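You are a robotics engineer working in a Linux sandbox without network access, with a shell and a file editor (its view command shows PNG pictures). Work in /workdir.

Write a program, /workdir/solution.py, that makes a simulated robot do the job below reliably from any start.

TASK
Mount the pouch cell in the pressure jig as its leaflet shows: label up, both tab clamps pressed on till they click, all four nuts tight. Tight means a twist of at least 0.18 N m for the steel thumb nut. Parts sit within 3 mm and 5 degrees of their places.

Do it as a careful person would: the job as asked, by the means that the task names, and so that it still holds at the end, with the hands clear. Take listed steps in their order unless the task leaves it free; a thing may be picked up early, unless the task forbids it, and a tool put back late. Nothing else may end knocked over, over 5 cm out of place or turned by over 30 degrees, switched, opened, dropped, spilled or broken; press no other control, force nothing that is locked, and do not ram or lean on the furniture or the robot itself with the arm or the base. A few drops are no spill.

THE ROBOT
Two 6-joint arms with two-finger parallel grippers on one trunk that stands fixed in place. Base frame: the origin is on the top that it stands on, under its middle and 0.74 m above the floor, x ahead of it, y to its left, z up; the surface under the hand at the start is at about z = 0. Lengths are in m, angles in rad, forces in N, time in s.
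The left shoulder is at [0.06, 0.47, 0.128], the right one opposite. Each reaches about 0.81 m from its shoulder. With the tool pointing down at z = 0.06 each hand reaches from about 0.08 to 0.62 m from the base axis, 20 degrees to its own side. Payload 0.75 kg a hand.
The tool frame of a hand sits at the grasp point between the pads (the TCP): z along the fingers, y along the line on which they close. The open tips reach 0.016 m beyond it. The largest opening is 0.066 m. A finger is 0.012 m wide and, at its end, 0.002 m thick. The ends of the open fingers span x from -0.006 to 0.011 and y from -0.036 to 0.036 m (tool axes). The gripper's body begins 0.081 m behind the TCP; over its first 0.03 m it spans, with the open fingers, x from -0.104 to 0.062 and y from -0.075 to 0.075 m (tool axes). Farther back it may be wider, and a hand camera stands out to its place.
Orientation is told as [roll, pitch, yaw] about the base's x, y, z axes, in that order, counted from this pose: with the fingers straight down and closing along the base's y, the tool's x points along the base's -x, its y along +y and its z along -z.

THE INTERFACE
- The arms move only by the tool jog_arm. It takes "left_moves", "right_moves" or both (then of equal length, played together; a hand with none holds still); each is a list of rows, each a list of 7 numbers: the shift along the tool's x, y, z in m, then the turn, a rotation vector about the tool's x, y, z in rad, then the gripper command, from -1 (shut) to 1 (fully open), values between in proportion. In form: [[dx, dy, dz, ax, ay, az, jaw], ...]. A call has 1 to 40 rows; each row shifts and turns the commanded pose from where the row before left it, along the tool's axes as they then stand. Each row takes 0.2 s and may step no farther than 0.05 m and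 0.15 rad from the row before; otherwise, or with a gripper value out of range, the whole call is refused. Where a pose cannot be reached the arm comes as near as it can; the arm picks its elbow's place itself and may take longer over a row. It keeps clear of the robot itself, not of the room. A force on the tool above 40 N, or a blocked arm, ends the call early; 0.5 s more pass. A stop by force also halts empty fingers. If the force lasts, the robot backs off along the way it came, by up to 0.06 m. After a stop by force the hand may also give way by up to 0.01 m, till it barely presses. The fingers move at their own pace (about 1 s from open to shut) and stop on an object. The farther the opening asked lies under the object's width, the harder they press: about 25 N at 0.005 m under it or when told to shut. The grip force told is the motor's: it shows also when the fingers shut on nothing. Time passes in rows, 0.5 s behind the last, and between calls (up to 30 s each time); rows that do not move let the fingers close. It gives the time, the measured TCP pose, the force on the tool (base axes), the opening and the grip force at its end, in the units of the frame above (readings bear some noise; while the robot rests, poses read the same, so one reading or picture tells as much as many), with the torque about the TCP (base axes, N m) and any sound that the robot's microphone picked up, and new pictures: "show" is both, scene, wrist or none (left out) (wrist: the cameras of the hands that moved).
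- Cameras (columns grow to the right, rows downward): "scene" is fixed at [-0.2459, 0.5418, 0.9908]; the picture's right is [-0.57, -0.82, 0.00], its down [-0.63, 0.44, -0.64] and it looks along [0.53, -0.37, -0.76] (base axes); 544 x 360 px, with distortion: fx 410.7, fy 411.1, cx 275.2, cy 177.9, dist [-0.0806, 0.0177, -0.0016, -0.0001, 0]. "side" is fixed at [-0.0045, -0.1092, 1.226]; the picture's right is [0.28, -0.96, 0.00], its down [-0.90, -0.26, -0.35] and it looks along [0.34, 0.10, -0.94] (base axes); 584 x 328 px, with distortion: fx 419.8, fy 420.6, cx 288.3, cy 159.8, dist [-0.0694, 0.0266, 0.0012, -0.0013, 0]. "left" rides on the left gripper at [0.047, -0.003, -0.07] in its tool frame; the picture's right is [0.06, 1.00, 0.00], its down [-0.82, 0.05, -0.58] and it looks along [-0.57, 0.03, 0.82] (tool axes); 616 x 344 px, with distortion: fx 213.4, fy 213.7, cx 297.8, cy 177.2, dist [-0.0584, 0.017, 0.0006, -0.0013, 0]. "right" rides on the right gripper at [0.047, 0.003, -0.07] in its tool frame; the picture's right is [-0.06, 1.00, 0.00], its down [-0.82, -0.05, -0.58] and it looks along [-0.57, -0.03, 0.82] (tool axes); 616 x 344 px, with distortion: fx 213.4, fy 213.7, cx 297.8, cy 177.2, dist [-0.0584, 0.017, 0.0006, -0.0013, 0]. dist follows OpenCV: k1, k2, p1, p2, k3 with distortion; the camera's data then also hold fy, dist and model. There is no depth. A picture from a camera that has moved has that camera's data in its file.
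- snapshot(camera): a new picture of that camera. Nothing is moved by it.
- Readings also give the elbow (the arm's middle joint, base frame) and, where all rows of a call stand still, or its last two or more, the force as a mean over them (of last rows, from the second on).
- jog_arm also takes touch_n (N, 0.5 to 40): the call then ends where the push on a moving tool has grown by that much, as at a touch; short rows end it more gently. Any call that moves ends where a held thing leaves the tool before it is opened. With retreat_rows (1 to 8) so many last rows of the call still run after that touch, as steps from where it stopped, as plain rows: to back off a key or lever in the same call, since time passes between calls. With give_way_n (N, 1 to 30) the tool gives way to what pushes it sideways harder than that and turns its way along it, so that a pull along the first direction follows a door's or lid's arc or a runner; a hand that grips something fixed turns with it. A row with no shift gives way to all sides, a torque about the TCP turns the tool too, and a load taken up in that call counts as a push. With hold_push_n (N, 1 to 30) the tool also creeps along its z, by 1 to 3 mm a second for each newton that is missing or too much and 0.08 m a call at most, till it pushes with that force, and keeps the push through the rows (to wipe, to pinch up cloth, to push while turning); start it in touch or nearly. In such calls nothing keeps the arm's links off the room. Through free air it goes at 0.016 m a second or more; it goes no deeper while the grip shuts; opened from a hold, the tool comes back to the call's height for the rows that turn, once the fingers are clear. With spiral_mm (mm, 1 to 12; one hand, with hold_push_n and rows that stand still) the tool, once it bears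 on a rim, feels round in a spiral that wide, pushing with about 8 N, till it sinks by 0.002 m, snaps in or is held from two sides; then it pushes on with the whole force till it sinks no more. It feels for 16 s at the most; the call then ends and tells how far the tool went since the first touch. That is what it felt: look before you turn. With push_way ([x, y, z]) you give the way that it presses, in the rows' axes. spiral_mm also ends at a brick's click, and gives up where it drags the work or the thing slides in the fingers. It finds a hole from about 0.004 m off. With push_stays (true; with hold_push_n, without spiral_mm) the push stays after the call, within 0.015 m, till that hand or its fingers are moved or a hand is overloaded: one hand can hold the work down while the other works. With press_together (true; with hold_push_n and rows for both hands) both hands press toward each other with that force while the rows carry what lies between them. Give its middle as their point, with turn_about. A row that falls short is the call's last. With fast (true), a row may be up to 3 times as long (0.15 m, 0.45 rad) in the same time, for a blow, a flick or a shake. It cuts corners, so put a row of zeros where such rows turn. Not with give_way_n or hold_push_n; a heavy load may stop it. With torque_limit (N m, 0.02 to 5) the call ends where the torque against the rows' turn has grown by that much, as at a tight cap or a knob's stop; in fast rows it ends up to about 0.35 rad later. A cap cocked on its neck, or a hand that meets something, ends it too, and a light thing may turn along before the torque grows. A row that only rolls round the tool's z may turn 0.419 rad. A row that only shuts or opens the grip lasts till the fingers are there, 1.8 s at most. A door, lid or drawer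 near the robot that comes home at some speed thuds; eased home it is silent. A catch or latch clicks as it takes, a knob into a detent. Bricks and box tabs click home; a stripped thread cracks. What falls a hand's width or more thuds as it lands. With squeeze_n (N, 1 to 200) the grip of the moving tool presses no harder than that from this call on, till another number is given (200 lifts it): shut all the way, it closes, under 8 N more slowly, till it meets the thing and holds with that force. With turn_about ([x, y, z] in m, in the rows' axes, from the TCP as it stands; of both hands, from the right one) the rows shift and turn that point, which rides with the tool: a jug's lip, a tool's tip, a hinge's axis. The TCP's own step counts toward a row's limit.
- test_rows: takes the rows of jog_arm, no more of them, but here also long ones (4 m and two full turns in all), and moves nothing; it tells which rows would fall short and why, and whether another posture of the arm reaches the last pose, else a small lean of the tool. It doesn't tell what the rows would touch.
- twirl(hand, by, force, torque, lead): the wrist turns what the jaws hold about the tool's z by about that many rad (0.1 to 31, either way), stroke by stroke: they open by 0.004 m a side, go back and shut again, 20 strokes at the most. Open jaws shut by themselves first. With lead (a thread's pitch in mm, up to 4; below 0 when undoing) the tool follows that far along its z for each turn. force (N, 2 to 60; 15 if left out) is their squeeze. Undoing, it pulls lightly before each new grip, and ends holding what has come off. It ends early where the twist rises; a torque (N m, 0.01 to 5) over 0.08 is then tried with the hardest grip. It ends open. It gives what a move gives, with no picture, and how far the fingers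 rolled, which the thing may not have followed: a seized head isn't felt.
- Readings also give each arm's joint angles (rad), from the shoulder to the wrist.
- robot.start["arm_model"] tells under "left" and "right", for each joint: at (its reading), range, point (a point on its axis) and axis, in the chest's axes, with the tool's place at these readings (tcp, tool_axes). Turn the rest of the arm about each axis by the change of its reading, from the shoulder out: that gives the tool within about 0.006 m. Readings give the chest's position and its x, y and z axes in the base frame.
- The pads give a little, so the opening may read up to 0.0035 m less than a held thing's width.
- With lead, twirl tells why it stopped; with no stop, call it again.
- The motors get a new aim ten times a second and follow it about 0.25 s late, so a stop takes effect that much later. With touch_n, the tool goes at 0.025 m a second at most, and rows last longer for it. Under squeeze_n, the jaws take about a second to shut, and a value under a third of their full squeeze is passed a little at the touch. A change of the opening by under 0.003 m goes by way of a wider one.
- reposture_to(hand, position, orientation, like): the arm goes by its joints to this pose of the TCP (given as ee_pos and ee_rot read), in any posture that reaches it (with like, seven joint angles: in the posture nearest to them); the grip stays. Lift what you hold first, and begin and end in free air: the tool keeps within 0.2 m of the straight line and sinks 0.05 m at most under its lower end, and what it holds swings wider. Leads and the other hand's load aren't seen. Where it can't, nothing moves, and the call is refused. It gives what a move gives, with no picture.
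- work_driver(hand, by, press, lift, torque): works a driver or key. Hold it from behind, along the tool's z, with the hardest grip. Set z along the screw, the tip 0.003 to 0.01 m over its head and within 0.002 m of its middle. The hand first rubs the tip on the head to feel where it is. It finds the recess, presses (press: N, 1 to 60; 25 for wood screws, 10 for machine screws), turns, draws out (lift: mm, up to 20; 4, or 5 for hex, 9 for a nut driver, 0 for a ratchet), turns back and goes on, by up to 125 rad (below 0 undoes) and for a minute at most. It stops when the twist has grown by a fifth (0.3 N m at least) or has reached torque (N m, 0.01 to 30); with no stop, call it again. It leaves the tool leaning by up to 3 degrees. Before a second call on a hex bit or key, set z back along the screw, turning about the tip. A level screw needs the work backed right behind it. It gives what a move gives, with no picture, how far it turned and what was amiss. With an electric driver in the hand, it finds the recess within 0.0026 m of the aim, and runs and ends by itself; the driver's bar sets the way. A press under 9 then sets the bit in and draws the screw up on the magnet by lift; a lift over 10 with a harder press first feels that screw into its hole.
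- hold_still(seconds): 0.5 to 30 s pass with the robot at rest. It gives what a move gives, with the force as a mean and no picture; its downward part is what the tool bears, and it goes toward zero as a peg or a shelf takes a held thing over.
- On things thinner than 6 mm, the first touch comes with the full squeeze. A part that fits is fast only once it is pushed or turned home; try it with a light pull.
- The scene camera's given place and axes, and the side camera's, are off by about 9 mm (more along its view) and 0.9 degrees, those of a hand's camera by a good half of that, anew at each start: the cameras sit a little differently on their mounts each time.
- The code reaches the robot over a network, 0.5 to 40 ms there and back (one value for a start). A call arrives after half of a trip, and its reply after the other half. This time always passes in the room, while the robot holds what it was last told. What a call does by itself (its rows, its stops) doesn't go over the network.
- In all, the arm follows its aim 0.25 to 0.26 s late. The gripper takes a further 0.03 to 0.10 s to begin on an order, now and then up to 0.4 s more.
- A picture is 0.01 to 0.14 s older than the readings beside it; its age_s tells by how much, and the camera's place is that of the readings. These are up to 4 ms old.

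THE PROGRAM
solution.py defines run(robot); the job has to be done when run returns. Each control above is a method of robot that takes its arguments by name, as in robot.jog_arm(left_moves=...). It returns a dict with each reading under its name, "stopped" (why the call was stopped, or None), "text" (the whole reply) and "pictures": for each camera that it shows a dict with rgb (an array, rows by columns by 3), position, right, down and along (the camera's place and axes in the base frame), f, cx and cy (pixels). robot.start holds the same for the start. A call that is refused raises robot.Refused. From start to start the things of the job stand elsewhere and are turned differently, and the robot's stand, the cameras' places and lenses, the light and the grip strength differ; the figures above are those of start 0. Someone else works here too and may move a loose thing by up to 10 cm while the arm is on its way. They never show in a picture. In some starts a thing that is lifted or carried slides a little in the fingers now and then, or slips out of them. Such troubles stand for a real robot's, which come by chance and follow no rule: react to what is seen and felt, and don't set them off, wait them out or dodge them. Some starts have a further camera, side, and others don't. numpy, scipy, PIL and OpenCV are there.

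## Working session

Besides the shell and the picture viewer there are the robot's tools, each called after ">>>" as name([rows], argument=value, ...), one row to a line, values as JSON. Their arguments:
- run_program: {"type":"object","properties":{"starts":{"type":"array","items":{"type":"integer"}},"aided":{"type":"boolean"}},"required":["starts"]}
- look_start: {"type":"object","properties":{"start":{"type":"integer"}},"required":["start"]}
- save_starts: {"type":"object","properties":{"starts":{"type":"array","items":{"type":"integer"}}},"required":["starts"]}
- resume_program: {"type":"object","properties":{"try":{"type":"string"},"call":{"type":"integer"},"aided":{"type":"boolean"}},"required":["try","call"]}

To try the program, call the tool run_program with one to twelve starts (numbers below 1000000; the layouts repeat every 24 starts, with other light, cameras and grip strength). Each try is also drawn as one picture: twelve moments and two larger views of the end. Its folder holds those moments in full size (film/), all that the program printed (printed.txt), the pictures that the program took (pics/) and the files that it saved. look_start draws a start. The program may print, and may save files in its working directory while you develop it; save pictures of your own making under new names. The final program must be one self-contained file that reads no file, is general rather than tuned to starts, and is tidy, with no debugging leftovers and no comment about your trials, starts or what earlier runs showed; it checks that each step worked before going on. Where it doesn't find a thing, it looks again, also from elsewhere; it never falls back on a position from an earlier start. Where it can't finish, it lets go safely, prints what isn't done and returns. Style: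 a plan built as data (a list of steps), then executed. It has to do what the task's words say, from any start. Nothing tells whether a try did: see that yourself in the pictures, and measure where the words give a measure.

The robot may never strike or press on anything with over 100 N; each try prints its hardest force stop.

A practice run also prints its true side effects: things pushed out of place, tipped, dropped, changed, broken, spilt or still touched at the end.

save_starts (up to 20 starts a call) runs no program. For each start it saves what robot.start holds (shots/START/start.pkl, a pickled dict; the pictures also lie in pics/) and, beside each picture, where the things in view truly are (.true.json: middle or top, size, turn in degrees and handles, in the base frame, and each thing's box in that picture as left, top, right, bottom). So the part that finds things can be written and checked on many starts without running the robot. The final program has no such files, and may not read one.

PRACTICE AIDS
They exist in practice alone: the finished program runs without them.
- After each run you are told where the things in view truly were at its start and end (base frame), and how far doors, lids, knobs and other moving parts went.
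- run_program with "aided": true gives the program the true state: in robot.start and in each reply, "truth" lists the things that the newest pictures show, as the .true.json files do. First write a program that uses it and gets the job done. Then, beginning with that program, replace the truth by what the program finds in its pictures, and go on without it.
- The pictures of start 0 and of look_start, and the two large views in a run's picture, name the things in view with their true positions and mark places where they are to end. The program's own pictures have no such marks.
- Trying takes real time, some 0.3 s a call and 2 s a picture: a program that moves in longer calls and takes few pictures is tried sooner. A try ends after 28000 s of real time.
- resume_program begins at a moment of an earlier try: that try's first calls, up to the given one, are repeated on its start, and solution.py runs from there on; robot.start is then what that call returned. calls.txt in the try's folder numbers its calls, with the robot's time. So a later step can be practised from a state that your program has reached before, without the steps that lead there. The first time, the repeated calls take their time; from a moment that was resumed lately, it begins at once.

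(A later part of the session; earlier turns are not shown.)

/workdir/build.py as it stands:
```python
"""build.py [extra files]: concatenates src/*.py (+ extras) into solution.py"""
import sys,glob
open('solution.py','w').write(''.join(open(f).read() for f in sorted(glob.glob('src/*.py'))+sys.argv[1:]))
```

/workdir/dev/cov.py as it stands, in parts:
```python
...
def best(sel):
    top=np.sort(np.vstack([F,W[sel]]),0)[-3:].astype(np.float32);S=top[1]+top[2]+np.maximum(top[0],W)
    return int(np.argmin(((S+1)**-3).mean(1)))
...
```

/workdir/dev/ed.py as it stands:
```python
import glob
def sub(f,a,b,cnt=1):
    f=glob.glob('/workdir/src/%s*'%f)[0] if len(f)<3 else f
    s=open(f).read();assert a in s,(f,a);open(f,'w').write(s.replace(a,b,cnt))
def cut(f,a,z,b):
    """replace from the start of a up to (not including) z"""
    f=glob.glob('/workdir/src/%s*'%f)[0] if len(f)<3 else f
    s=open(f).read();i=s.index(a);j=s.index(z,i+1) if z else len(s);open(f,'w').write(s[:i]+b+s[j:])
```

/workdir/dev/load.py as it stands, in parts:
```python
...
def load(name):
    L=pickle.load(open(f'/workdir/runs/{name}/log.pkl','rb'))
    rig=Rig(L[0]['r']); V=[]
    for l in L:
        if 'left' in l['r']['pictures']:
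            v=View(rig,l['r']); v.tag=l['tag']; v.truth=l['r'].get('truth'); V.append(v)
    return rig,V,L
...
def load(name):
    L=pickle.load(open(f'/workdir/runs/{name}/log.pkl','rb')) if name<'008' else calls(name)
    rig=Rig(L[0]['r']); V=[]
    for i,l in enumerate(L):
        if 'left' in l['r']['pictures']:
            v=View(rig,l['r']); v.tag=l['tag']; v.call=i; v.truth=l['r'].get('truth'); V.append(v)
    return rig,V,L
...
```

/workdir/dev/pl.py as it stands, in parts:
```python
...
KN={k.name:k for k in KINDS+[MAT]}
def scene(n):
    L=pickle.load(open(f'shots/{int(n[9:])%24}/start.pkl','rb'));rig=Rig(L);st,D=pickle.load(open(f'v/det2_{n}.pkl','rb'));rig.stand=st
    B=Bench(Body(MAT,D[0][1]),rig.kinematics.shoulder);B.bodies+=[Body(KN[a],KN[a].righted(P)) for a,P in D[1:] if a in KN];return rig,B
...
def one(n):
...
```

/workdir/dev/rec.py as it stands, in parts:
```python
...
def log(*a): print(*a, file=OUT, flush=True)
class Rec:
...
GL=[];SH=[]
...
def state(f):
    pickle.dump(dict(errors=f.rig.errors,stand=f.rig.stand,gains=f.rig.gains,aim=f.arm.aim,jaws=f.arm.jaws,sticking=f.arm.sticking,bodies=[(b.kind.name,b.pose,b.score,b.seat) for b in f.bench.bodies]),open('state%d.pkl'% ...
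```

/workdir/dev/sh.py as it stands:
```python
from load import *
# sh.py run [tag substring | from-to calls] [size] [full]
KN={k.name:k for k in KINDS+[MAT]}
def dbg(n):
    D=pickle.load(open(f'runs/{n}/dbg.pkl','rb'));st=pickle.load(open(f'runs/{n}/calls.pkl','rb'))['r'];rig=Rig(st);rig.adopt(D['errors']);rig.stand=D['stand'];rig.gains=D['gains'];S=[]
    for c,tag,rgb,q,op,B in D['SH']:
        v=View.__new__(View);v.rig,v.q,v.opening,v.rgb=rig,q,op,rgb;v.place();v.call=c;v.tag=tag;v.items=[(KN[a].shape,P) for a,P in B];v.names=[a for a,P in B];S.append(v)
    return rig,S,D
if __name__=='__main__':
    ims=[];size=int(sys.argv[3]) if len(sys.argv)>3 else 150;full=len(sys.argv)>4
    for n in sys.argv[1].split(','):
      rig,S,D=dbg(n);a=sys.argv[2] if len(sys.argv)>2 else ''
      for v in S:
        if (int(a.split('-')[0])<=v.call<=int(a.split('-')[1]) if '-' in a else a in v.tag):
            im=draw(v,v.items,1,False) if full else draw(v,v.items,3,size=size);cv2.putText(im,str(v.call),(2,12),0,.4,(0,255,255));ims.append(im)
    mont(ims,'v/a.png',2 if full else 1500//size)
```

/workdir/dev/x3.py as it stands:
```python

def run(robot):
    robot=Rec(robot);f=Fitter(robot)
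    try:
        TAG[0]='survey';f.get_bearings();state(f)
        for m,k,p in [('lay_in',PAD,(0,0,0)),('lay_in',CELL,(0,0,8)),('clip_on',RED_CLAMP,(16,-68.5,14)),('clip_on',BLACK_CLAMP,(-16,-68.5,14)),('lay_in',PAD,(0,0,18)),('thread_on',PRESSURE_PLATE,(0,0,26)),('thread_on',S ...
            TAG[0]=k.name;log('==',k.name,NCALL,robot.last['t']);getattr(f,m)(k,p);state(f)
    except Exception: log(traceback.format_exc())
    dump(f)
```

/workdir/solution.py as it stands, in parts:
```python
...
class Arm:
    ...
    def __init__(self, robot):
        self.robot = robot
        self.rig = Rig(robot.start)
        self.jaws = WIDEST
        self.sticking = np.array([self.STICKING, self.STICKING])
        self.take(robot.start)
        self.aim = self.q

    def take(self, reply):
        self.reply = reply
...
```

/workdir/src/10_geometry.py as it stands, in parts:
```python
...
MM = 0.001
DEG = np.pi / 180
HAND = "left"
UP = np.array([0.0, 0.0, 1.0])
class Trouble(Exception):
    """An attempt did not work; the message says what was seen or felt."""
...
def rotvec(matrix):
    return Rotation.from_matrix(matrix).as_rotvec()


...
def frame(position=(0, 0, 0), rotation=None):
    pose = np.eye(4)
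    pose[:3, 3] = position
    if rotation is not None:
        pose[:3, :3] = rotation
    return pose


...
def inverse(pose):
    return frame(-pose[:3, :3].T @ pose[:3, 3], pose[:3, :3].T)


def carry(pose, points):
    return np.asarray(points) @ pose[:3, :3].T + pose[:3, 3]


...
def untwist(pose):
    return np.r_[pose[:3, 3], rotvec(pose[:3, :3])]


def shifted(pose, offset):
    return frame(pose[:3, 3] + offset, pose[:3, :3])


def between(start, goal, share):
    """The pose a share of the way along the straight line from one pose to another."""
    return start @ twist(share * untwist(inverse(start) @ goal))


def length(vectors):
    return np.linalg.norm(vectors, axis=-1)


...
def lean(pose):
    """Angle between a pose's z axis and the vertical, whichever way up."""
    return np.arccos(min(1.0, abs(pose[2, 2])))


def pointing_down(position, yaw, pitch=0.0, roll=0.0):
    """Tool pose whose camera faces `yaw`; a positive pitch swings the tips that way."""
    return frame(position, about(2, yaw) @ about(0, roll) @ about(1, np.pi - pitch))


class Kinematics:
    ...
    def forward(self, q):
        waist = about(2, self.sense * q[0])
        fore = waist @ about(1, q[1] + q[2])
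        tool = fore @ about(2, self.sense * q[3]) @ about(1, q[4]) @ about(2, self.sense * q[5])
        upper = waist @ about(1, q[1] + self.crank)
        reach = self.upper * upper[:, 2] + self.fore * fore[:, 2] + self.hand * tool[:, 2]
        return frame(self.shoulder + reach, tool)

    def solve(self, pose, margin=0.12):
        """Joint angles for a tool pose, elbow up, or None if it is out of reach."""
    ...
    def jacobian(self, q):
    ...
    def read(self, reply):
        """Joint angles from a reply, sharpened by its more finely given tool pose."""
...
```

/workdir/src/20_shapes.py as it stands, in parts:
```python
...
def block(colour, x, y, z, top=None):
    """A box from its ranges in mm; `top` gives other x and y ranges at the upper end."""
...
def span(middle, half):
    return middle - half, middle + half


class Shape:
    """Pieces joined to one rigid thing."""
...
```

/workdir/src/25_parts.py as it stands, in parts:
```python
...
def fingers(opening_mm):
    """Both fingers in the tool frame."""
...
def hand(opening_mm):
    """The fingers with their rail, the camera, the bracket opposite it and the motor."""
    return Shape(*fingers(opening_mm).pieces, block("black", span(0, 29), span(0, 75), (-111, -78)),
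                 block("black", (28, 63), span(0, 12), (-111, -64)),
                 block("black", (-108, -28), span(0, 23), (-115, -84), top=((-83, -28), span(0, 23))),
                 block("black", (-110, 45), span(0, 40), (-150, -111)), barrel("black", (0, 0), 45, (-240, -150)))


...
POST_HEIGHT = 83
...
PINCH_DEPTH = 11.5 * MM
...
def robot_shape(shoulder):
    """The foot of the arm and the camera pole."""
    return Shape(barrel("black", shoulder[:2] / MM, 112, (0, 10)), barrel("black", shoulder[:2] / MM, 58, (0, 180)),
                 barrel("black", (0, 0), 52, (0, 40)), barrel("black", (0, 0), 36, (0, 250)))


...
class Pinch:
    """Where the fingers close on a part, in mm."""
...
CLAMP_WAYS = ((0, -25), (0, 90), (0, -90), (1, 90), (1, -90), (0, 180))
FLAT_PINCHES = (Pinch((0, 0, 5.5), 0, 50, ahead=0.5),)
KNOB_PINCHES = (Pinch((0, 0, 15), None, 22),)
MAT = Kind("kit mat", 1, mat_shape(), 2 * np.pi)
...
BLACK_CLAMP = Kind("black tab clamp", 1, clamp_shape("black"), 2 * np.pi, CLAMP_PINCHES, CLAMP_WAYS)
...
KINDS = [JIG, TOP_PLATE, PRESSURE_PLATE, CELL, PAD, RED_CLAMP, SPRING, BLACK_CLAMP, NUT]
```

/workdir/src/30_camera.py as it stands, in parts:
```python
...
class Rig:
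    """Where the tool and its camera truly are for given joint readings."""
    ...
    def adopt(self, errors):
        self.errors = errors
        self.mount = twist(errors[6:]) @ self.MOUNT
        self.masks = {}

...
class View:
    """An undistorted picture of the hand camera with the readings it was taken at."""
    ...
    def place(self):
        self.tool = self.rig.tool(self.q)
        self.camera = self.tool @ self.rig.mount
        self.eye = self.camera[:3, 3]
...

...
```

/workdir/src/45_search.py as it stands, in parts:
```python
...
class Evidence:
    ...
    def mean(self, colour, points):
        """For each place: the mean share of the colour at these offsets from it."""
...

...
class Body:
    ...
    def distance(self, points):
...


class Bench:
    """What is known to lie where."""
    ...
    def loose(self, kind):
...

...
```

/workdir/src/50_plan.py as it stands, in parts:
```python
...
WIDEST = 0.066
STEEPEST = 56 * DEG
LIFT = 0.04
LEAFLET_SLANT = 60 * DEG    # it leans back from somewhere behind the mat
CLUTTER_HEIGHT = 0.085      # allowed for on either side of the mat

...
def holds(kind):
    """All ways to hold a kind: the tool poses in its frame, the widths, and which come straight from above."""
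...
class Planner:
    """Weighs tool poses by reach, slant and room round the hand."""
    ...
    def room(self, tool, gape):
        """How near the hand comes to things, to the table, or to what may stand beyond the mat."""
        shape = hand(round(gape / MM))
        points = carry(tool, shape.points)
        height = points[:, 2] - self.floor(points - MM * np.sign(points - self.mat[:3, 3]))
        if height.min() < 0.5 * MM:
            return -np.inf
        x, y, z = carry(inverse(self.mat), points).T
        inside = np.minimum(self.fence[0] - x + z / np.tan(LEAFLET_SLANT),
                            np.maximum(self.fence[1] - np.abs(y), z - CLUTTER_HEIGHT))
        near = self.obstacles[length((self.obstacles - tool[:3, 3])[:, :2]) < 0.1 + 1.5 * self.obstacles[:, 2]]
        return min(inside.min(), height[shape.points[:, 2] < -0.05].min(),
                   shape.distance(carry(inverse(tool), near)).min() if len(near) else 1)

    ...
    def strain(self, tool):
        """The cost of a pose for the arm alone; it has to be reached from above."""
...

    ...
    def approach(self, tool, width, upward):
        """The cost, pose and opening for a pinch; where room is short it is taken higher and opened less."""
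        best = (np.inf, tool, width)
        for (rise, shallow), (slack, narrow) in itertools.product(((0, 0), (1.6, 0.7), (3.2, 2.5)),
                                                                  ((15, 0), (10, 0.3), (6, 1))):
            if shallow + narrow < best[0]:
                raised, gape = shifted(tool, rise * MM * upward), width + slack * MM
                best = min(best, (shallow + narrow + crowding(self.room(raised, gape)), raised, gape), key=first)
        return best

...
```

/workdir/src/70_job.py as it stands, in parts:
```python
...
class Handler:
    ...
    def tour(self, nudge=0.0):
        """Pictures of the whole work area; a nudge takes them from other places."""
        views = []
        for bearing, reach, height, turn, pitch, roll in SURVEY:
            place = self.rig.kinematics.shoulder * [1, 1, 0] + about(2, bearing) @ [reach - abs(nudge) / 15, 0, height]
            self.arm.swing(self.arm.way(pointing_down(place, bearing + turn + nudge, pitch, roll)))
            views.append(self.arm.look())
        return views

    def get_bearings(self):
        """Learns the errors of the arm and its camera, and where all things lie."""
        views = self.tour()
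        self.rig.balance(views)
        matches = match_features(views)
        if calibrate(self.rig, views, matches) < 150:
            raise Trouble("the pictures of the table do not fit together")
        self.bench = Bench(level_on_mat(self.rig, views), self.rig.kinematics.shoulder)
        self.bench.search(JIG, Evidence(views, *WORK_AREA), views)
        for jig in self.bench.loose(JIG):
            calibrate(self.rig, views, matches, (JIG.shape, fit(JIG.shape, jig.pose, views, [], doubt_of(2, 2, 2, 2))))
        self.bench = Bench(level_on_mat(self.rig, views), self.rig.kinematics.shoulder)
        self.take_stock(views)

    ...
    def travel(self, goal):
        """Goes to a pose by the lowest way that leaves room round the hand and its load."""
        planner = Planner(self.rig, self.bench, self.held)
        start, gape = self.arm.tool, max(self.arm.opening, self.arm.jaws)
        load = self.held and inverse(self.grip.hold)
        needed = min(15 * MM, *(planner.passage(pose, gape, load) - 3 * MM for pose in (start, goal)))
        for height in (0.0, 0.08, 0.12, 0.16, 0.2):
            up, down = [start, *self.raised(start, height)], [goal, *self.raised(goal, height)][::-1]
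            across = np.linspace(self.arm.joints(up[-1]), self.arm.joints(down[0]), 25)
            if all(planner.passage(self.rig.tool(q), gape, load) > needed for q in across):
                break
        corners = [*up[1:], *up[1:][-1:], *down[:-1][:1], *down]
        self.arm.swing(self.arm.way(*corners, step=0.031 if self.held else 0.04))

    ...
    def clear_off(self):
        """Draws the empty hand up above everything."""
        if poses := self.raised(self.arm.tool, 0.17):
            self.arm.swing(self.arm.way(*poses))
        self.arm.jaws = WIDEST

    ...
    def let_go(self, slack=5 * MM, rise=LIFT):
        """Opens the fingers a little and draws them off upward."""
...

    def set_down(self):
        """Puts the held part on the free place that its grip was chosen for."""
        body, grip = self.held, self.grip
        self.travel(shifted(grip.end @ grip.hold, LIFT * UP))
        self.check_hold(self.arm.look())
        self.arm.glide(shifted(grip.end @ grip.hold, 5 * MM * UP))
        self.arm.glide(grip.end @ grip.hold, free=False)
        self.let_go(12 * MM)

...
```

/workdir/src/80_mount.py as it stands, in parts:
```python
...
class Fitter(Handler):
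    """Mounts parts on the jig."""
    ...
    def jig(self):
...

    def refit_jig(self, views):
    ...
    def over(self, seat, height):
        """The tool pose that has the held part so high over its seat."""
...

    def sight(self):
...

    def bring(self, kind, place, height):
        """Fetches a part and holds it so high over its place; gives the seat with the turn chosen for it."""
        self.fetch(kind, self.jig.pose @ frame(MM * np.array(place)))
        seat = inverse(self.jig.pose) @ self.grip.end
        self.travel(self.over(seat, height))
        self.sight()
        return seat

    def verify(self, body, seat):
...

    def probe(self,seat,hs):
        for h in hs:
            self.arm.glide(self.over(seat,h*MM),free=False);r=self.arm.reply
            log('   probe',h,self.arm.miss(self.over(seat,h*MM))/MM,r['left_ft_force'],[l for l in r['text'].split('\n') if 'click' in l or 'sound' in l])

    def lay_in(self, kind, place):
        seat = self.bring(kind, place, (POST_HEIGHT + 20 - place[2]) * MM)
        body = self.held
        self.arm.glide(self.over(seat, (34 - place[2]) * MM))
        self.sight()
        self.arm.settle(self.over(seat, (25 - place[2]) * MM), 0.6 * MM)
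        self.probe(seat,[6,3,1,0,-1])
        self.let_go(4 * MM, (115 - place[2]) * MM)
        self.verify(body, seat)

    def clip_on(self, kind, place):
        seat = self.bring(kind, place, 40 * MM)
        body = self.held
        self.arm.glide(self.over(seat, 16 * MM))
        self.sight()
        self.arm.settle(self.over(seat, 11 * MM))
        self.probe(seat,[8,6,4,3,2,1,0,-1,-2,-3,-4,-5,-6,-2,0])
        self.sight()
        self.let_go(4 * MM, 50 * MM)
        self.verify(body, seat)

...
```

```bash
cd /workdir && cat > src/60_arm.py <<'E'


# ---------------------------------------------------------------- moving the arm

class Arm:
    """Drives the soft, sticking joints to true tool poses."""

    STICKING = 0.001 * np.array([1.7, 9.5, 7.0, 2.0, 3.5, 2.0])
    SAG = 0.001 * np.array([0.0, 11.0, 6.0, 0.0, 1.0, 0.0])

    def __init__(self, robot):
        self.robot = robot
        self.rig = Rig(robot.start)
        self.jaws = WIDEST
        self.aim = None             # the joint angles last commanded
        self.bias = np.zeros(6)     # by how much the tool has lately had to be aimed off, as shift and turn
        self.note(robot.start)

    def note(self, reply):
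        self.reply = reply
        self.q = self.rig.kinematics.read(reply)
        self.opening = reply[HAND + "_opening"]

    def resync(self):
        """Makes the commanded pose, from which the rows count, a known one."""
        try:
            self.note(self.robot.reposture_to(hand=HAND, position=self.reply[HAND + "_ee_pos"],
                                              orientation=self.reply[HAND + "_ee_rot"],
                                              like=self.reply[HAND + "_joint angles"]))
        except self.robot.Refused as refusal:
            raise Trouble(f"the arm refused to move: {refusal}") from None

    @property
    def tool(self):
        return self.rig.tool(self.q)

    def joints(self, pose):
        q = self.rig.joints(pose, 0.04)
        if q is None:
            raise Trouble("the arm does not reach the pose it needs")
        return q

    def aim_for(self, q, change=0.0):
        """The command that brings the joints to q when they move by that change, or keeps them there."""
        slope = self.rig.kinematics.jacobian(q)
        off = np.linalg.solve(slope.T @ slope + 1e-3 * np.eye(6), slope.T @ self.bias)
        return q + off - self.SAG + self.STICKING * np.clip(change / 0.002, -1, 1)

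    def play(self, aims, **options):
        """One row for each set of commanded joint angles."""
        poses = [self.rig.kinematics.forward(q) for q in [self.aim, *aims]]
        jaw = float(np.clip(2 * self.jaws / WIDEST - 1, -1, 1))
        rows = [[*untwist(inverse(a) @ b).tolist(), jaw] for a, b in zip(poses, poses[1:])]
        self.note(self.robot.jog_arm(**{HAND + "_moves": rows}, **options))
        self.aim = self.q if "now the measured" in self.reply["text"] else aims[-1]
        if self.reply["stopped"] or "out of reach" in self.reply["text"]:
            self.aim = self.q
            log(self.reply['text'][-400:]) #DBG
            raise Trouble("the arm did not get through: " + (self.reply["stopped"] or "out of reach"))

    def look(self):
        return View(self.rig, {**self.reply, "pictures": self.robot.snapshot(camera=HAND)["pictures"]})

    def swing(self, *poses, step=0.04, turn=0.36):
        """Moves quickly through poses in free air, by the joints."""
        way = [self.q]
        for pose in poses:
            start, goal = way[-1], self.joints(pose)
            tools = [self.rig.tool(q) for q in np.linspace(start, goal, 9)]
            hops = np.array([untwist(inverse(a) @ b) for a, b in zip(tools, tools[1:])])
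            count = int(8 * max(length(hops[:, :3]).max() / step, length(hops[:, 3:]).max() / turn)) + 1
            way += list(np.linspace(start, goal, count + 1)[1:])
        self.follow(way, fast=True)

    def follow(self, way, **options):
        """Leads the joints along a way, then takes the lead back so that they do not creep on."""
        aims = [self.aim_for(b, 3 * (b - a)) for a, b in zip(way, way[1:])]
        aims += [aims[-1], self.aim_for(way[-1])]
        for i in range(0, len(aims), 40):
            self.play(aims[i:i + 40], **options)

    def line(self, start, goal, step):
        move = untwist(inverse(start) @ goal)
        count = int(max(length(move[:3]) / step, length(move[3:]) / 0.08)) + 1
        return [self.joints(between(start, goal, (i + 1) / count)) for i in range(count)]

    def push(self, goal, step=4 * MM):
        """Moves along a straight line on which something may be touched."""
        self.follow([self.q, *self.line(self.tool, goal, step)])

    def glide(self, *goals, step=8 * MM):
        """Moves along straight lines through free air, and learns from the outcome how to aim."""
        poses = [self.tool, *goals]
        self.follow([self.q] + [q for a, b in zip(poses, goals) for q in self.line(a, b, step)])
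        GL.append((len(goals),self.miss(goals[-1]),self.bias.copy(),self.q,self.reply['t'])) #DBG
        self.bias += np.r_[0.7 * (goals[-1] - self.tool)[:3, 3], 0.2 * rotvec(goals[-1][:3, :3] @ self.tool[:3, :3].T)]
        self.bias = np.clip(self.bias, -0.015, 0.015)

    def miss(self, goal, point=(0, 0, PINCH_DEPTH)):
        """How far a point that rides with the tool is from where the goal would put it."""
        return carry(self.tool, point) - carry(goal, point)

    def settle(self, goal, within, points=((0, 0, PINCH_DEPTH),)):
        """Comes down on a pose again and again until the points are true to it sideways."""
        for _ in range(7):
            if length(self.miss(goal, points) * [1, 1, 0.4]).max() < within:
                break
            self.glide(shifted(goal, 5 * MM * UP), shifted(goal, 5 * MM * UP), goal, step=4 * MM)
        log('   settle',_,self.miss(goal,points).mean(0)/MM,'bias',self.bias*1e3) #DBG

    def open(self, opening, **options):
        """Brings the fingers to an opening, or onto what is between them."""
        self.jaws = opening
        for _ in range(4):
            before = self.opening
            self.play([self.aim] * 3, **options)
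            if abs(self.opening - opening) < 0.7 * MM or (abs(self.opening - before) < 0.3 * MM and _):
                break
E
python - <<'E'
import sys;sys.path.insert(0,'/workdir/dev')
from ed import *
sub('60','''        try:
            self.note(self.robot.rep''','''        self.aim = self.q
        try:
            self.note(self.robot.rep''')
sub('70','self.arm.swing(self.arm.way(pointing_down(place, bearing + turn + nudge, pitch, roll)))','self.arm.swing(pointing_down(place, bearing + turn + nudge, pitch, roll))')
sub('70','self.arm.swing(self.arm.way(*corners, step=0.031 if self.held else 0.04))','self.arm.swing(*corners, step=0.031 if self.held else 0.04)')
sub('70','self.arm.swing(self.arm.way(*poses))','self.arm.swing(*poses)')
sub('70','''        views = self.tour()
''','''        self.arm.resync()
        views = self.tour()
''')
sub('70','self.arm.glide(grip.end @ grip.hold, free=False)','self.arm.push(grip.end @ grip.hold)')
sub('80','self.arm.glide(self.over(seat,h*MM),free=False)','self.arm.push(self.over(seat,h*MM))')
sub('50','''        return min(inside.min(), height''','''        from_waist = self.rig.kinematics.distance(points[shape.points[:, 2] < -0.05]).min() - WAIST_ROOM
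        return min(inside.min(), from_waist, height''')
sub('50','LIFT = 0.04\n','LIFT = 0.04\nWAIST_ROOM = 0.1            # the robot keeps the hand this far from the arm\'s upright axis\n')
E
python build.py dev/rec.py dev/x3.py; OMP_NUM_THREADS=1 python dev/pl.py | sed 's/ ..[0-5]\b//g; s/ ..-([0-5],[^)]*)//g' | grep -v 's$'
```

```text
2 4s th31(1,16>20)
21 3s bl-(NONE)
20 9s si-(20,20>20) th8(1,15>15)
3 6s th15(1,15>15)
4 3s bl-(12,41>40)
6 4s re15(0,5>5)
5 6s sp7(1,15>15)
32 4s si-(NONE)
31 8s th21(1,15>15)
33 3s si-(12,39>40)
34 4s si17(0,10>10)
35 3s si-(10,28>30)
42 4s bl38(1,0>0)
```

>>> run_program(starts=[8,12,18], aided=true)

```text
start 8: the program ran to its end; ended at 34 s after 37 calls; force stops 0; side effects: none; picture: runs/016_start8/film.png
truly, at the start (base frame, m): jig base middle [0.196, 0.199, 0.053], turned -3.0 degrees; silicone pad middle [0.098, 0.335, 0.004], turned -156.0 degrees; silicone pad middle [0.362, 0.315, 0.01], turned 154.0 degrees; pouch cell middle [0.375, 0.46, 0.011], turned 86.0 degrees; pressure plate middle [0.457, 0.315, 0.02], turned 92.0 degrees; black top plate middle [0.475, 0.12, 0.021], turned -90.0 degrees; blue spring middle [0.31, 0.063, 0.021], turned 59.0 degrees; blue spring middle [0.41, 0.199, 0.021], turned 115.0 degrees; blue spring middle [0.24, 0.296, 0.021], turned -78.0 degrees; blue spring middle [0.557, -0.067, 0.015], turned -56.0 degrees; black tab clamp middle [0.216, -0.035, 0.016], turned 13.0 degrees; red tab clamp middle [0.498, 0.419, 0.017], turned 147.0 degrees; steel thumb nut middle [0.506, -0.069, 0.013], turned -159.0 degrees; steel thumb nut middle [0.384, 0.114, 0.013], turned 110.0 degrees; steel thumb nut middle [0.192, 0.062, 0.007], turned -27.0 degrees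; steel thumb nut middle [0.302, 0.015, 0.013], turned 17.0 degrees
truly, at the end (base frame, m): jig base middle [0.196, 0.199, 0.053], turned -3.0 degrees; silicone pad middle [0.098, 0.335, 0.004], turned -156.0 degrees; silicone pad middle [0.362, 0.315, 0.01], turned 154.0 degrees; pouch cell middle [0.375, 0.46, 0.011], turned 86.0 degrees; pressure plate middle [0.457, 0.315, 0.02], turned 92.0 degrees; black top plate middle [0.475, 0.12, 0.021], turned -90.0 degrees; blue spring middle [0.31, 0.063, 0.021], turned 59.0 degrees; blue spring middle [0.41, 0.199, 0.021], turned 115.0 degrees; blue spring middle [0.24, 0.296, 0.021], turned -78.0 degrees; blue spring middle [0.557, -0.067, 0.015], turned -56.0 degrees; black tab clamp middle [0.216, -0.035, 0.016], turned 13.0 degrees; red tab clamp middle [0.498, 0.419, 0.017], turned 147.0 degrees; steel thumb nut middle [0.506, -0.069, 0.013], turned -159.0 degrees; steel thumb nut middle [0.384, 0.114, 0.013], turned 110.0 degrees; steel thumb nut middle [0.192, 0.062, 0.007], turned -27.0 degrees; steel thumb nut middle [0.302, 0.015, 0.013], turned 17.0 degrees

start 12: the program ran to its end; ended at 34 s after 37 calls; force stops 0; side effects: none; picture: runs/016_start12/film.png
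truly, at the start (base frame, m): jig base middle [0.346, 0.228, 0.056], turned 8.0 degrees; silicone pad middle [0.131, 0.223, 0.004], turned 117.0 degrees; silicone pad middle [0.212, 0.427, 0.01], turned 5.0 degrees; pouch cell middle [0.122, 0.339, 0.005], turned 16.0 degrees; pressure plate middle [0.368, 0.393, 0.02], turned -108.0 degrees; black top plate middle [0.475, 0.12, 0.021], turned -90.0 degrees; blue spring middle [0.261, 0.351, 0.021], turned 144.0 degrees; blue spring middle [0.391, -0.012, 0.021], turned -24.0 degrees; blue spring middle [0.526, -0.07, 0.021], turned -37.0 degrees; blue spring middle [0.4, -0.076, 0.021], turned -117.0 degrees; black tab clamp middle [0.338, -0.074, 0.016], turned 47.0 degrees; red tab clamp middle [0.511, 0.381, 0.016], turned 64.0 degrees; steel thumb nut middle [0.153, 0.099, 0.007], turned 138.0 degrees; steel thumb nut middle [0.261, -0.068, 0.013], turned -125.0 degrees; steel thumb nut middle [0.438, 0.009, 0.013], turned -141.0 degrees; steel thumb nut middle [0.323, 0.101, 0.013], turned -100.0 degrees
truly, at the end (base frame, m): jig base middle [0.346, 0.228, 0.056], turned 8.0 degrees; silicone pad middle [0.131, 0.223, 0.004], turned 117.0 degrees; silicone pad middle [0.212, 0.427, 0.01], turned 5.0 degrees; pouch cell middle [0.122, 0.339, 0.005], turned 16.0 degrees; pressure plate middle [0.368, 0.393, 0.02], turned -108.0 degrees; black top plate middle [0.475, 0.12, 0.021], turned -90.0 degrees; blue spring middle [0.261, 0.351, 0.021], turned 144.0 degrees; blue spring middle [0.391, -0.012, 0.021], turned -24.0 degrees; blue spring middle [0.526, -0.07, 0.021], turned -37.0 degrees; blue spring middle [0.4, -0.076, 0.021], turned -117.0 degrees; black tab clamp middle [0.338, -0.074, 0.016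], turned 47.0 degrees; red tab clamp middle [0.511, 0.381, 0.016], turned 64.0 degrees; steel thumb nut middle [0.153, 0.099, 0.007], turned 138.0 degrees; steel thumb nut middle [0.261, -0.068, 0.013], turned -125.0 degrees; steel thumb nut middle [0.438, 0.009, 0.013], turned -141.0 degrees; steel thumb nut middle [0.323, 0.101, 0.013], turned -100.0 degrees

start 18: the program ran to its end; ended at 34 s after 37 calls; force stops 0; side effects: none; picture: runs/016_start18/film.png
truly, at the start (base frame, m): jig base middle [0.298, 0.21, 0.056], turned -90.0 degrees; silicone pad middle [0.188, 0.411, 0.007], turned -91.0 degrees; silicone pad middle [0.267, 0.451, 0.01], turned -2.0 degrees; pouch cell middle [0.348, 0.366, 0.011], turned 13.0 degrees; pressure plate middle [0.495, 0.35, 0.02], turned -111.0 degrees; black top plate middle [0.475, 0.074, 0.021], turned 102.0 degrees; blue spring middle [0.136, 0.068, 0.015], turned -131.0 degrees; blue spring middle [0.191, -0.073, 0.015], turned -123.0 degrees; blue spring middle [0.183, 0.112, 0.015], turned 142.0 degrees; blue spring middle [0.391, 0.105, 0.021], turned 121.0 degrees; black tab clamp middle [0.263, 0.117, 0.016], turned -37.0 degrees; red tab clamp middle [0.195, 0.297, 0.01], turned 177.0 degrees; steel thumb nut middle [0.193, 0.346, 0.007], turned 71.0 degrees; steel thumb nut middle [0.377, -0.06, 0.013], turned -81.0 degrees; steel thumb nut middle [0.289, 0.054, 0.013], turned -109.0 degrees; steel thumb nut middle [0.244, -0.065, 0.013], turned -135.0 degrees
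truly, at the end (base frame, m): jig base middle [0.298, 0.21, 0.056], turned -90.0 degrees; silicone pad middle [0.188, 0.411, 0.007], turned -91.0 degrees; silicone pad middle [0.267, 0.451, 0.01], turned -2.0 degrees; pouch cell middle [0.348, 0.366, 0.011], turned 13.0 degrees; pressure plate middle [0.495, 0.35, 0.02], turned -111.0 degrees; black top plate middle [0.475, 0.074, 0.021], turned 102.0 degrees; blue spring middle [0.136, 0.068, 0.015], turned -131.0 degrees; blue spring middle [0.191, -0.073, 0.015], turned -123.0 degrees; blue spring middle [0.183, 0.112, 0.015], turned 142.0 degrees; blue spring middle [0.391, 0.105, 0.021], turned 121.0 degrees; black tab clamp middle [0.263, 0.117, 0.016], turned -37.0 degrees; red tab clamp middle [0.195, 0.297, 0.01], turned 177.0 degrees; steel thumb nut middle [0.193, 0.346, 0.007], turned 71.0 degrees; steel thumb nut middle [0.377, -0.06, 0.013], turned -81.0 degrees; steel thumb nut middle [0.289, 0.054, 0.013], turned -109.0 degrees; steel thumb nut middle [0.244, -0.065, 0.013], turned -135.0 degrees
```

```bash
cd /workdir && cat > lg <<'E'
#!/bin/bash
# lg run [from pattern]
grep -v '^    \|array(\|^$\|^  File\|^Traceback' runs/$1/log.txt | sed -n "/${2:-.}/,/${3:-NEVER}/p" | cut -c1-220
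E
chmod +x lg; for s in 8 12 18; do ./lg 016_start$s | tail -45; done
```

```text
AttributeError: 'Arm' object has no attribute 'sticking'
AttributeError: 'Arm' object has no attribute 'sticking'
AttributeError: 'Arm' object has no attribute 'sticking'
```

```bash
cd /workdir && python - <<'E'
import sys;sys.path.insert(0,'/workdir/dev')
from ed import *
sub('dev/rec.py','sticking=f.arm.sticking','bias=f.arm.bias')
open('dev/rec.py','a').write('''def restore(f,path):
    D=pickle.load(open('/workdir/runs/'+path,'rb'));KN={k.name:k for k in KINDS};f.rig.adopt(D['errors']);f.rig.stand=D['stand'];f.rig.gains=D['gains'];f.arm.aim=D['aim'];f.arm.jaws=D['jaws'];f.arm.bias=D['bias']
    f.bench=Bench(Body(MAT,D['bodies'][0][1]),f.rig.kinematics.shoulder);f.bench.bodies+=[Body(KN[a],P,sc,se) for a,P,sc,se in D['bodies'][2:]]
''')
sub('25','FLAT_PINCHES = (Pinch((0, 0, 5.5), 0, 50, ahead=0.5),)','FLAT_PINCHES = (Pinch((0, 0, 5.5), 0, 50, ahead=0.5), Pinch((0, 0, 5.5), 1, 60))')
sub('25','112, (0, 10)','100, (0, 10)')
sub('50','raised, gape = shifted(tool, rise * MM * upward), width + slack * MM','raised, gape = shifted(tool, rise * MM * upward), width + slack * MM')
sub('50','if shallow + narrow < best[0]:','if shallow + narrow < best[0] and width + slack * MM < WIDEST + MM:')
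sub('50','WAIST_ROOM = 0.1   ','WAIST_ROOM = 0.093 ')
E
OMP_NUM_THREADS=1 python dev/pl.py 20 32 33 34 35 36 42 47 | cut -d' ' -f1,5-7
cat > dev/t.py <<'E'
from pl import *
for n,k in(('007_start21',BLACK_CLAMP),):
  rig,B=scene(n);b=B.loose(k)[0];p=Planner(rig,B,b);poses,w,fa=holds(k);T=b.pose@poses;print(b.pose[:3]*100)
  for i in np.flatnonzero((T[:,2,2]<-.55)&(abs(T[:,2,1])<.5)):
    s=p.strain(T[i])
    if s<99 or rig.joints(T[i],.04) is not None: print(i,w[i],'%.0f s%.1f room %.1f'%(lean(T[i])/DEG,s,p.room(shifted(T[i],.003*UP),w[i]+.006)*1e3),end=' | ')
E
python dev/t.py; python -m pyflakes --version; python build.py dev/rec.py dev/x3.py
```

```text
32 po0 si-(11,45>45) si1
33 po0 si-(3,39>40) si0
20 po1 si0 si14(2,5>5)
34 po0 si1 si0
35 po0 si1 si-(2,28>30)
36 po-(2,25>25) si0 si2
42 po1 si1 si-(1,18>25)
47 po1 si0 si-(1,23>25)
[[ 18.9  91.9  34.7  55.2]
 [  3.6 -36.   93.2  -6.6]
 [ 98.1 -16.3 -10.1   1.4]]
python3.13: No module named pyflakes
```

>>> run_program(starts=[12], aided=true)

```text
start 12: the program ran to its end; ended at 100 s after 62 calls; force stops 1, the hardest at 46 N; side effects: pj pad0 is still touched; pj base is still touched; picture: runs/017_start12/film.png
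truly, at the start (base frame, m): jig base middle [0.346, 0.228, 0.056], turned 8.0 degrees; silicone pad middle [0.131, 0.223, 0.004], turned 117.0 degrees; silicone pad middle [0.212, 0.427, 0.01], turned 5.0 degrees; pouch cell middle [0.122, 0.339, 0.005], turned 16.0 degrees; pressure plate middle [0.368, 0.393, 0.02], turned -108.0 degrees; black top plate middle [0.475, 0.12, 0.021], turned -90.0 degrees; blue spring middle [0.261, 0.351, 0.021], turned 144.0 degrees; blue spring middle [0.391, -0.012, 0.021], turned -24.0 degrees; blue spring middle [0.526, -0.07, 0.021], turned -37.0 degrees; blue spring middle [0.4, -0.076, 0.021], turned -117.0 degrees; black tab clamp middle [0.338, -0.074, 0.016], turned 47.0 degrees; red tab clamp middle [0.511, 0.381, 0.016], turned 64.0 degrees; steel thumb nut middle [0.153, 0.099, 0.007], turned 138.0 degrees; steel thumb nut middle [0.261, -0.068, 0.013], turned -125.0 degrees; steel thumb nut middle [0.438, 0.009, 0.013], turned -141.0 degrees; steel thumb nut middle [0.323, 0.101, 0.013], turned -100.0 degrees
truly, at the end (base frame, m): jig base middle [0.346, 0.228, 0.056], turned 8.0 degrees; silicone pad middle [0.344, 0.249, 0.045], turned -171.0 degrees; silicone pad middle [0.212, 0.427, 0.01], turned 5.0 degrees; pouch cell middle [0.122, 0.339, 0.005], turned 16.0 degrees; pressure plate middle [0.368, 0.393, 0.02], turned -108.0 degrees; black top plate middle [0.475, 0.12, 0.021], turned -90.0 degrees; blue spring middle [0.261, 0.351, 0.021], turned 144.0 degrees; blue spring middle [0.391, -0.012, 0.021], turned -24.0 degrees; blue spring middle [0.526, -0.07, 0.021], turned -37.0 degrees; blue spring middle [0.4, -0.076, 0.021], turned -117.0 degrees; black tab clamp middle [0.338, -0.074, 0.016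], turned 47.0 degrees; red tab clamp middle [0.512, 0.381, 0.016], turned 64.0 degrees; steel thumb nut middle [0.153, 0.099, 0.007], turned 138.0 degrees; steel thumb nut middle [0.261, -0.068, 0.013], turned -125.0 degrees; steel thumb nut middle [0.438, 0.009, 0.013], turned -141.0 degrees; steel thumb nut middle [0.323, 0.101, 0.013], turned -100.0 degrees
```

```bash
cd /workdir; ./lg 017_start12 | tail -150
```

```text
== silicone pad [37] 34.0
 inspect silicone pad [126.  219.4   4.1] moved [0.3 0.  0.3] lean 0 score 0.75
 plan 0.3 None
  confirm [-0.2 -0.3  0. ] 0.72
  confirm [ 0.2 -0.2  0.1] 0.66
   settle 1 [0.  0.1 0.5] bias [-0.6  1.5 -1.6  2.   1.4  0.6]
  closed 49.3 19.8N
  hold [-0.1 -0.2  0.2] [-0.  -0.1  0.1] 0.69 open 49.3
  hold [-0.  -0.   0.1] [-0.3  0.2  0.1] 0.68 open 49.3
  jig [ 0.1 -0.1 -0.1] [-0.  -0.1 -0. ] 0.59
  hold [ 0.  -0.  -0.1] [ 0.3  0.  -0. ] 0.64 open 49.3
  jig [-0.1 -0.1  0.2] [ 0.1  0.1 -0.1] 0.55
   settle 3 [-0.2  0.  -0.4] bias [ 0.8 -0.   0.9  0.7 -0.8 -0.4]
   probe 6 [ 0.7 -0.9 13. ] [-3.4, 1.4, 30.2] []
005, -0.4711, 0.4289]
left joints allow a turn about the tool's z of: [2.269, -3.665]
chest position: [-0.0002, -0.0, 0.1282]
chest axes: [[1.0, 0.0, 0.0001], [0.0, 1.0, 0.0001], [-0.0001, -0.0001, 1.0]]
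stops so far: 1, the hardest at 46 N
stopped in row 6 (left hand): the force on the tool passed its limit at 46 N (the readings are from after the stop); the commanded pose is now the measured one
<run_path>.Trouble: the arm did not get through: stopped in row 6 (left hand): the force on the tool passed its limit at 46 N (the readings are from after the stop); the commanded pose is now the measured one
```

```bash
cd /workdir && cat > dev/x5.py <<'E'

def run(robot):
    robot=Rec(robot);f=Fitter(robot);restore(f,'017_start12/state37.pkl');arm=f.arm
    def T(dx,z): return f.jig.pose@pointing_down([0,0,(z+15.5)*MM],-np.pi/2)@frame((dx*MM,0,0))
    f.travel(T(0,100))
    for op,dxs in((49.3,(0,1.5,3,5,-1.5)),(46,(0,1.5,5)),(42,(0,5))):
      arm.open(op*MM)
      for dx in dxs:
        arm.glide(T(dx,36));arm.settle(T(dx,30),.5*MM)
        for z in range(26,1,-3):
            arm.push(T(dx,z));p=(inverse(T(0,0))@arm.tool)[:3,3]/MM
            if -p[2]>z+3.5: break
        log('RES',round(arm.opening*1e3,1),dx,z,p,T(0,0)[:3,:3].T@arm.reply['left_ft_force']);arm.push(T(dx,40))
    f.refit_jig([arm.look()])
E
python build.py dev/rec.py dev/x5.py; ls runs/017_start12; sed -n 36,40p runs/017_start12/calls.txt | cut -c1-100
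```

```text
calls.pkl
calls.txt
dbg.pkl
film
film.png
log.txt
pics
printed.txt
solution.py
state37.pkl
36 34.0 s jog_arm
37 34.0 s snapshot
38 66.6 s jog_arm
39 66.6 s snapshot
40 68.8 s jog_arm
```

>>> resume_program(try="017_start12", call=37)

```text
start 12: the program ran to its end; ended at 218 s after 119 calls; force stops 0; side effects: none; picture: runs/018_start12/film.png
truly, at the start (base frame, m): jig base middle [0.346, 0.228, 0.056], turned 8.0 degrees; silicone pad middle [0.131, 0.223, 0.004], turned 117.0 degrees; silicone pad middle [0.212, 0.427, 0.01], turned 5.0 degrees; pouch cell middle [0.122, 0.339, 0.005], turned 16.0 degrees; pressure plate middle [0.368, 0.393, 0.02], turned -108.0 degrees; black top plate middle [0.475, 0.12, 0.021], turned -90.0 degrees; blue spring middle [0.261, 0.351, 0.021], turned 144.0 degrees; blue spring middle [0.391, -0.012, 0.021], turned -24.0 degrees; blue spring middle [0.526, -0.07, 0.021], turned -37.0 degrees; blue spring middle [0.4, -0.076, 0.021], turned -117.0 degrees; black tab clamp middle [0.338, -0.074, 0.016], turned 47.0 degrees; red tab clamp middle [0.511, 0.381, 0.016], turned 64.0 degrees; steel thumb nut middle [0.153, 0.099, 0.007], turned 138.0 degrees; steel thumb nut middle [0.261, -0.068, 0.013], turned -125.0 degrees; steel thumb nut middle [0.438, 0.009, 0.013], turned -141.0 degrees; steel thumb nut middle [0.323, 0.101, 0.013], turned -100.0 degrees
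truly, at the end (base frame, m): jig base middle [0.345, 0.23, 0.056], turned 8.0 degrees; silicone pad middle [0.131, 0.223, 0.004], turned 117.0 degrees; silicone pad middle [0.212, 0.427, 0.01], turned 5.0 degrees; pouch cell middle [0.122, 0.339, 0.005], turned 16.0 degrees; pressure plate middle [0.368, 0.393, 0.02], turned -108.0 degrees; black top plate middle [0.475, 0.12, 0.021], turned -90.0 degrees; blue spring middle [0.261, 0.351, 0.021], turned 144.0 degrees; blue spring middle [0.391, -0.012, 0.021], turned -24.0 degrees; blue spring middle [0.526, -0.07, 0.021], turned -37.0 degrees; blue spring middle [0.4, -0.076, 0.021], turned -117.0 degrees; black tab clamp middle [0.338, -0.074, 0.016], turned 47.0 degrees; red tab clamp middle [0.512, 0.381, 0.016], turned 64.0 degrees; steel thumb nut middle [0.153, 0.099, 0.007], turned 138.0 degrees; steel thumb nut middle [0.261, -0.068, 0.013], turned -125.0 degrees; steel thumb nut middle [0.438, 0.009, 0.013], turned -141.0 degrees; steel thumb nut middle [0.323, 0.101, 0.013], turned -100.0 degrees
```

```bash
cd /workdir && ls runs | tail -1; grep -h 'RES\|jig' runs/018*/log.txt
```

```text
018_start12
RES 49.0 0 14 [ -1.6   1.4 -20.1] [ 3.6 -3.3 -6.5]
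RES 49.3 1.5 14 [ -1.6   0.7 -20.1] [-0.5  0.5 -8.9]
RES 48.4 3 20 [  1.5   1.5 -23.7] [ 0.4 -0.5 -2.9]
RES 48.3 5 20 [  2.4   2.8 -24.1] [ 0.7 -1.  -2.1]
RES 47.7 -1.5 14 [ -0.3   2.5 -19.6] [ 2.7 -1.1 -9.3]
RES 44.5 0 14 [ -0.    1.6 -19.6] [ 4.7 -5.5 -8.8]
RES 45.3 1.5 14 [ -0.1   0.6 -19.3] [ 5.  -3.  -5.4]
RES 46.2 5 20 [  2.4   1.2 -24. ] [ 3.3 -3.3 -2.2]
RES 41.0 0 2 [ 0.4 -0.  -2.8] [ 2.1 -1.5 -2.3]
RES 40.3 5 2 [ 2.2 -0.4 -4.2] [-3.4  2.2 -2.5]
  jig [-1.3  2.2  0.1] [-0.  -0.   0.6] 0.52
```

```bash
cd /workdir && python - <<'E'
import sys;sys.path.insert(0,'/workdir/dev')
from ed import *
sub('25','Pinch((0, 0, 5.5), 0, 50, ahead=0.5)','Pinch((0, 0, 6), 0, 50, ahead=1.3)')
sub('25','''    return Shape(*fingers(opening_mm).pieces, block(''','''    hulls = [block("black", span(0, 25), side * (opening_mm / 2 + np.array([3, 25])), (-48, 15.5),
                   top=((-2, 9.5), side * (opening_mm / 2 + np.array([0, 1.5])))) for side in (-1, 1)]
    return Shape(*hulls, *fingers(opening_mm).pieces[2::3], block(''')
sub('80','def bring(self, kind, place, height):','def bring(self, kind, place, height, release=0.0):')
sub('80','''frame(MM * np.array(place)))
        seat = inverse(self.jig.pose) @ self.grip.end
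''','''frame(MM * np.array(place) + release * UP))
        seat = shifted(inverse(self.jig.pose) @ self.grip.end, -release * UP)
''')
cut('80','    def lay_in','    def clip_on','''    def lay_in(self, kind, place):
        release = (19.5 - place[2]) * MM
        seat = self.bring(kind, place, (POST_HEIGHT + 20 - place[2]) * MM, release)
        body = self.held
        self.arm.glide(self.over(seat, release + 18 * MM))
        self.sight()
        self.arm.settle(self.over(seat, release + 7 * MM), 0.5 * MM)
        self.probe(seat,[release/MM])
        self.let_go(4 * MM, 80 * MM)
        self.verify(body, seat)

''')
s=open('dev/x3.py').read().replace("TAG[0]='survey';f.get_bearings();state(f)","TAG[0]='survey'\n        if robot.start['t']>1: NCALL[0]=int(RES.split('state')[1][:-4]);restore(f,RES)\n        else: f.get_bearings();state(f)").replace("34))]:","34))][sum(b.seat is not None for b in f.bench.bodies):]:")
open('dev/x3.py','w').write("\nRES='017_start12/state37.pkl'"+s)
E
python build.py dev/rec.py dev/x3.py
```

```text
(no output)
```

>>> resume_program(try="017_start12", call=37)

```text
start 12: the program ran to its end; ended at 70 s after 27 calls; force stops 0; side effects: none; picture: runs/019_start12/film.png
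truly, at the start (base frame, m): jig base middle [0.346, 0.228, 0.056], turned 8.0 degrees; silicone pad middle [0.131, 0.223, 0.004], turned 117.0 degrees; silicone pad middle [0.212, 0.427, 0.01], turned 5.0 degrees; pouch cell middle [0.122, 0.339, 0.005], turned 16.0 degrees; pressure plate middle [0.368, 0.393, 0.02], turned -108.0 degrees; black top plate middle [0.475, 0.12, 0.021], turned -90.0 degrees; blue spring middle [0.261, 0.351, 0.021], turned 144.0 degrees; blue spring middle [0.391, -0.012, 0.021], turned -24.0 degrees; blue spring middle [0.526, -0.07, 0.021], turned -37.0 degrees; blue spring middle [0.4, -0.076, 0.021], turned -117.0 degrees; black tab clamp middle [0.338, -0.074, 0.016], turned 47.0 degrees; red tab clamp middle [0.511, 0.381, 0.016], turned 64.0 degrees; steel thumb nut middle [0.153, 0.099, 0.007], turned 138.0 degrees; steel thumb nut middle [0.261, -0.068, 0.013], turned -125.0 degrees; steel thumb nut middle [0.438, 0.009, 0.013], turned -141.0 degrees; steel thumb nut middle [0.323, 0.101, 0.013], turned -100.0 degrees
truly, at the end (base frame, m): jig base middle [0.346, 0.228, 0.056], turned 8.0 degrees; silicone pad middle [0.343, 0.25, 0.026], turned -172.0 degrees; silicone pad middle [0.212, 0.427, 0.01], turned 5.0 degrees; pouch cell middle [0.122, 0.339, 0.005], turned 16.0 degrees; pressure plate middle [0.368, 0.393, 0.02], turned -108.0 degrees; black top plate middle [0.475, 0.12, 0.021], turned -90.0 degrees; blue spring middle [0.261, 0.351, 0.021], turned 144.0 degrees; blue spring middle [0.391, -0.012, 0.021], turned -24.0 degrees; blue spring middle [0.526, -0.07, 0.021], turned -37.0 degrees; blue spring middle [0.4, -0.076, 0.021], turned -116.0 degrees; black tab clamp middle [0.338, -0.074, 0.016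], turned 47.0 degrees; red tab clamp middle [0.511, 0.381, 0.016], turned 64.0 degrees; steel thumb nut middle [0.153, 0.099, 0.007], turned 138.0 degrees; steel thumb nut middle [0.261, -0.068, 0.013], turned -125.0 degrees; steel thumb nut middle [0.438, 0.009, 0.013], turned -141.0 degrees; steel thumb nut middle [0.323, 0.101, 0.013], turned -100.0 degrees
```

```bash
cd /workdir; ./lg 019_start12 | grep -v 'confirm\|  jig'; python dev/sh.py 019_start12 '' 125
```

```text
== silicone pad [37] 34.0
 inspect silicone pad [126.2 219.3   4.2] moved [ 0.5 -0.1  0.4] lean 0 score 0.68
 plan 0.3 None
   settle 1 [-0.2 -0.4  0. ] bias [-0.6  0.9 -0.5 -0.3  0.4  1.2]
  closed 49.2 19.1N
  hold [-0.6 -0.1  0.1] [ 0.2 -0.2 -0.3] 0.69 open 49.2
  hold [-0.  -0.   0.1] [-0.2  0.2  0.1] 0.70 open 49.2
  hold [ 0.   0.  -0.1] [ 0.2 -0.1 -0.1] 0.67 open 49.2
   settle 2 [0.2 0.2 0.2] bias [ 0.1 -0.1  0.4  0.3 -0.7 -0.8]
   probe 19.5 [ 0.7 -0.3  1.6] [-2.5, 2.7, 1.5] []
 VERIFY [-0.1 -0.3 -0.6] [-0.3 -0.9 -0.3] 0.57
== pouch cell [64] 70.1
<run_path>.Trouble: the pouch cell cannot be looked at closely
```

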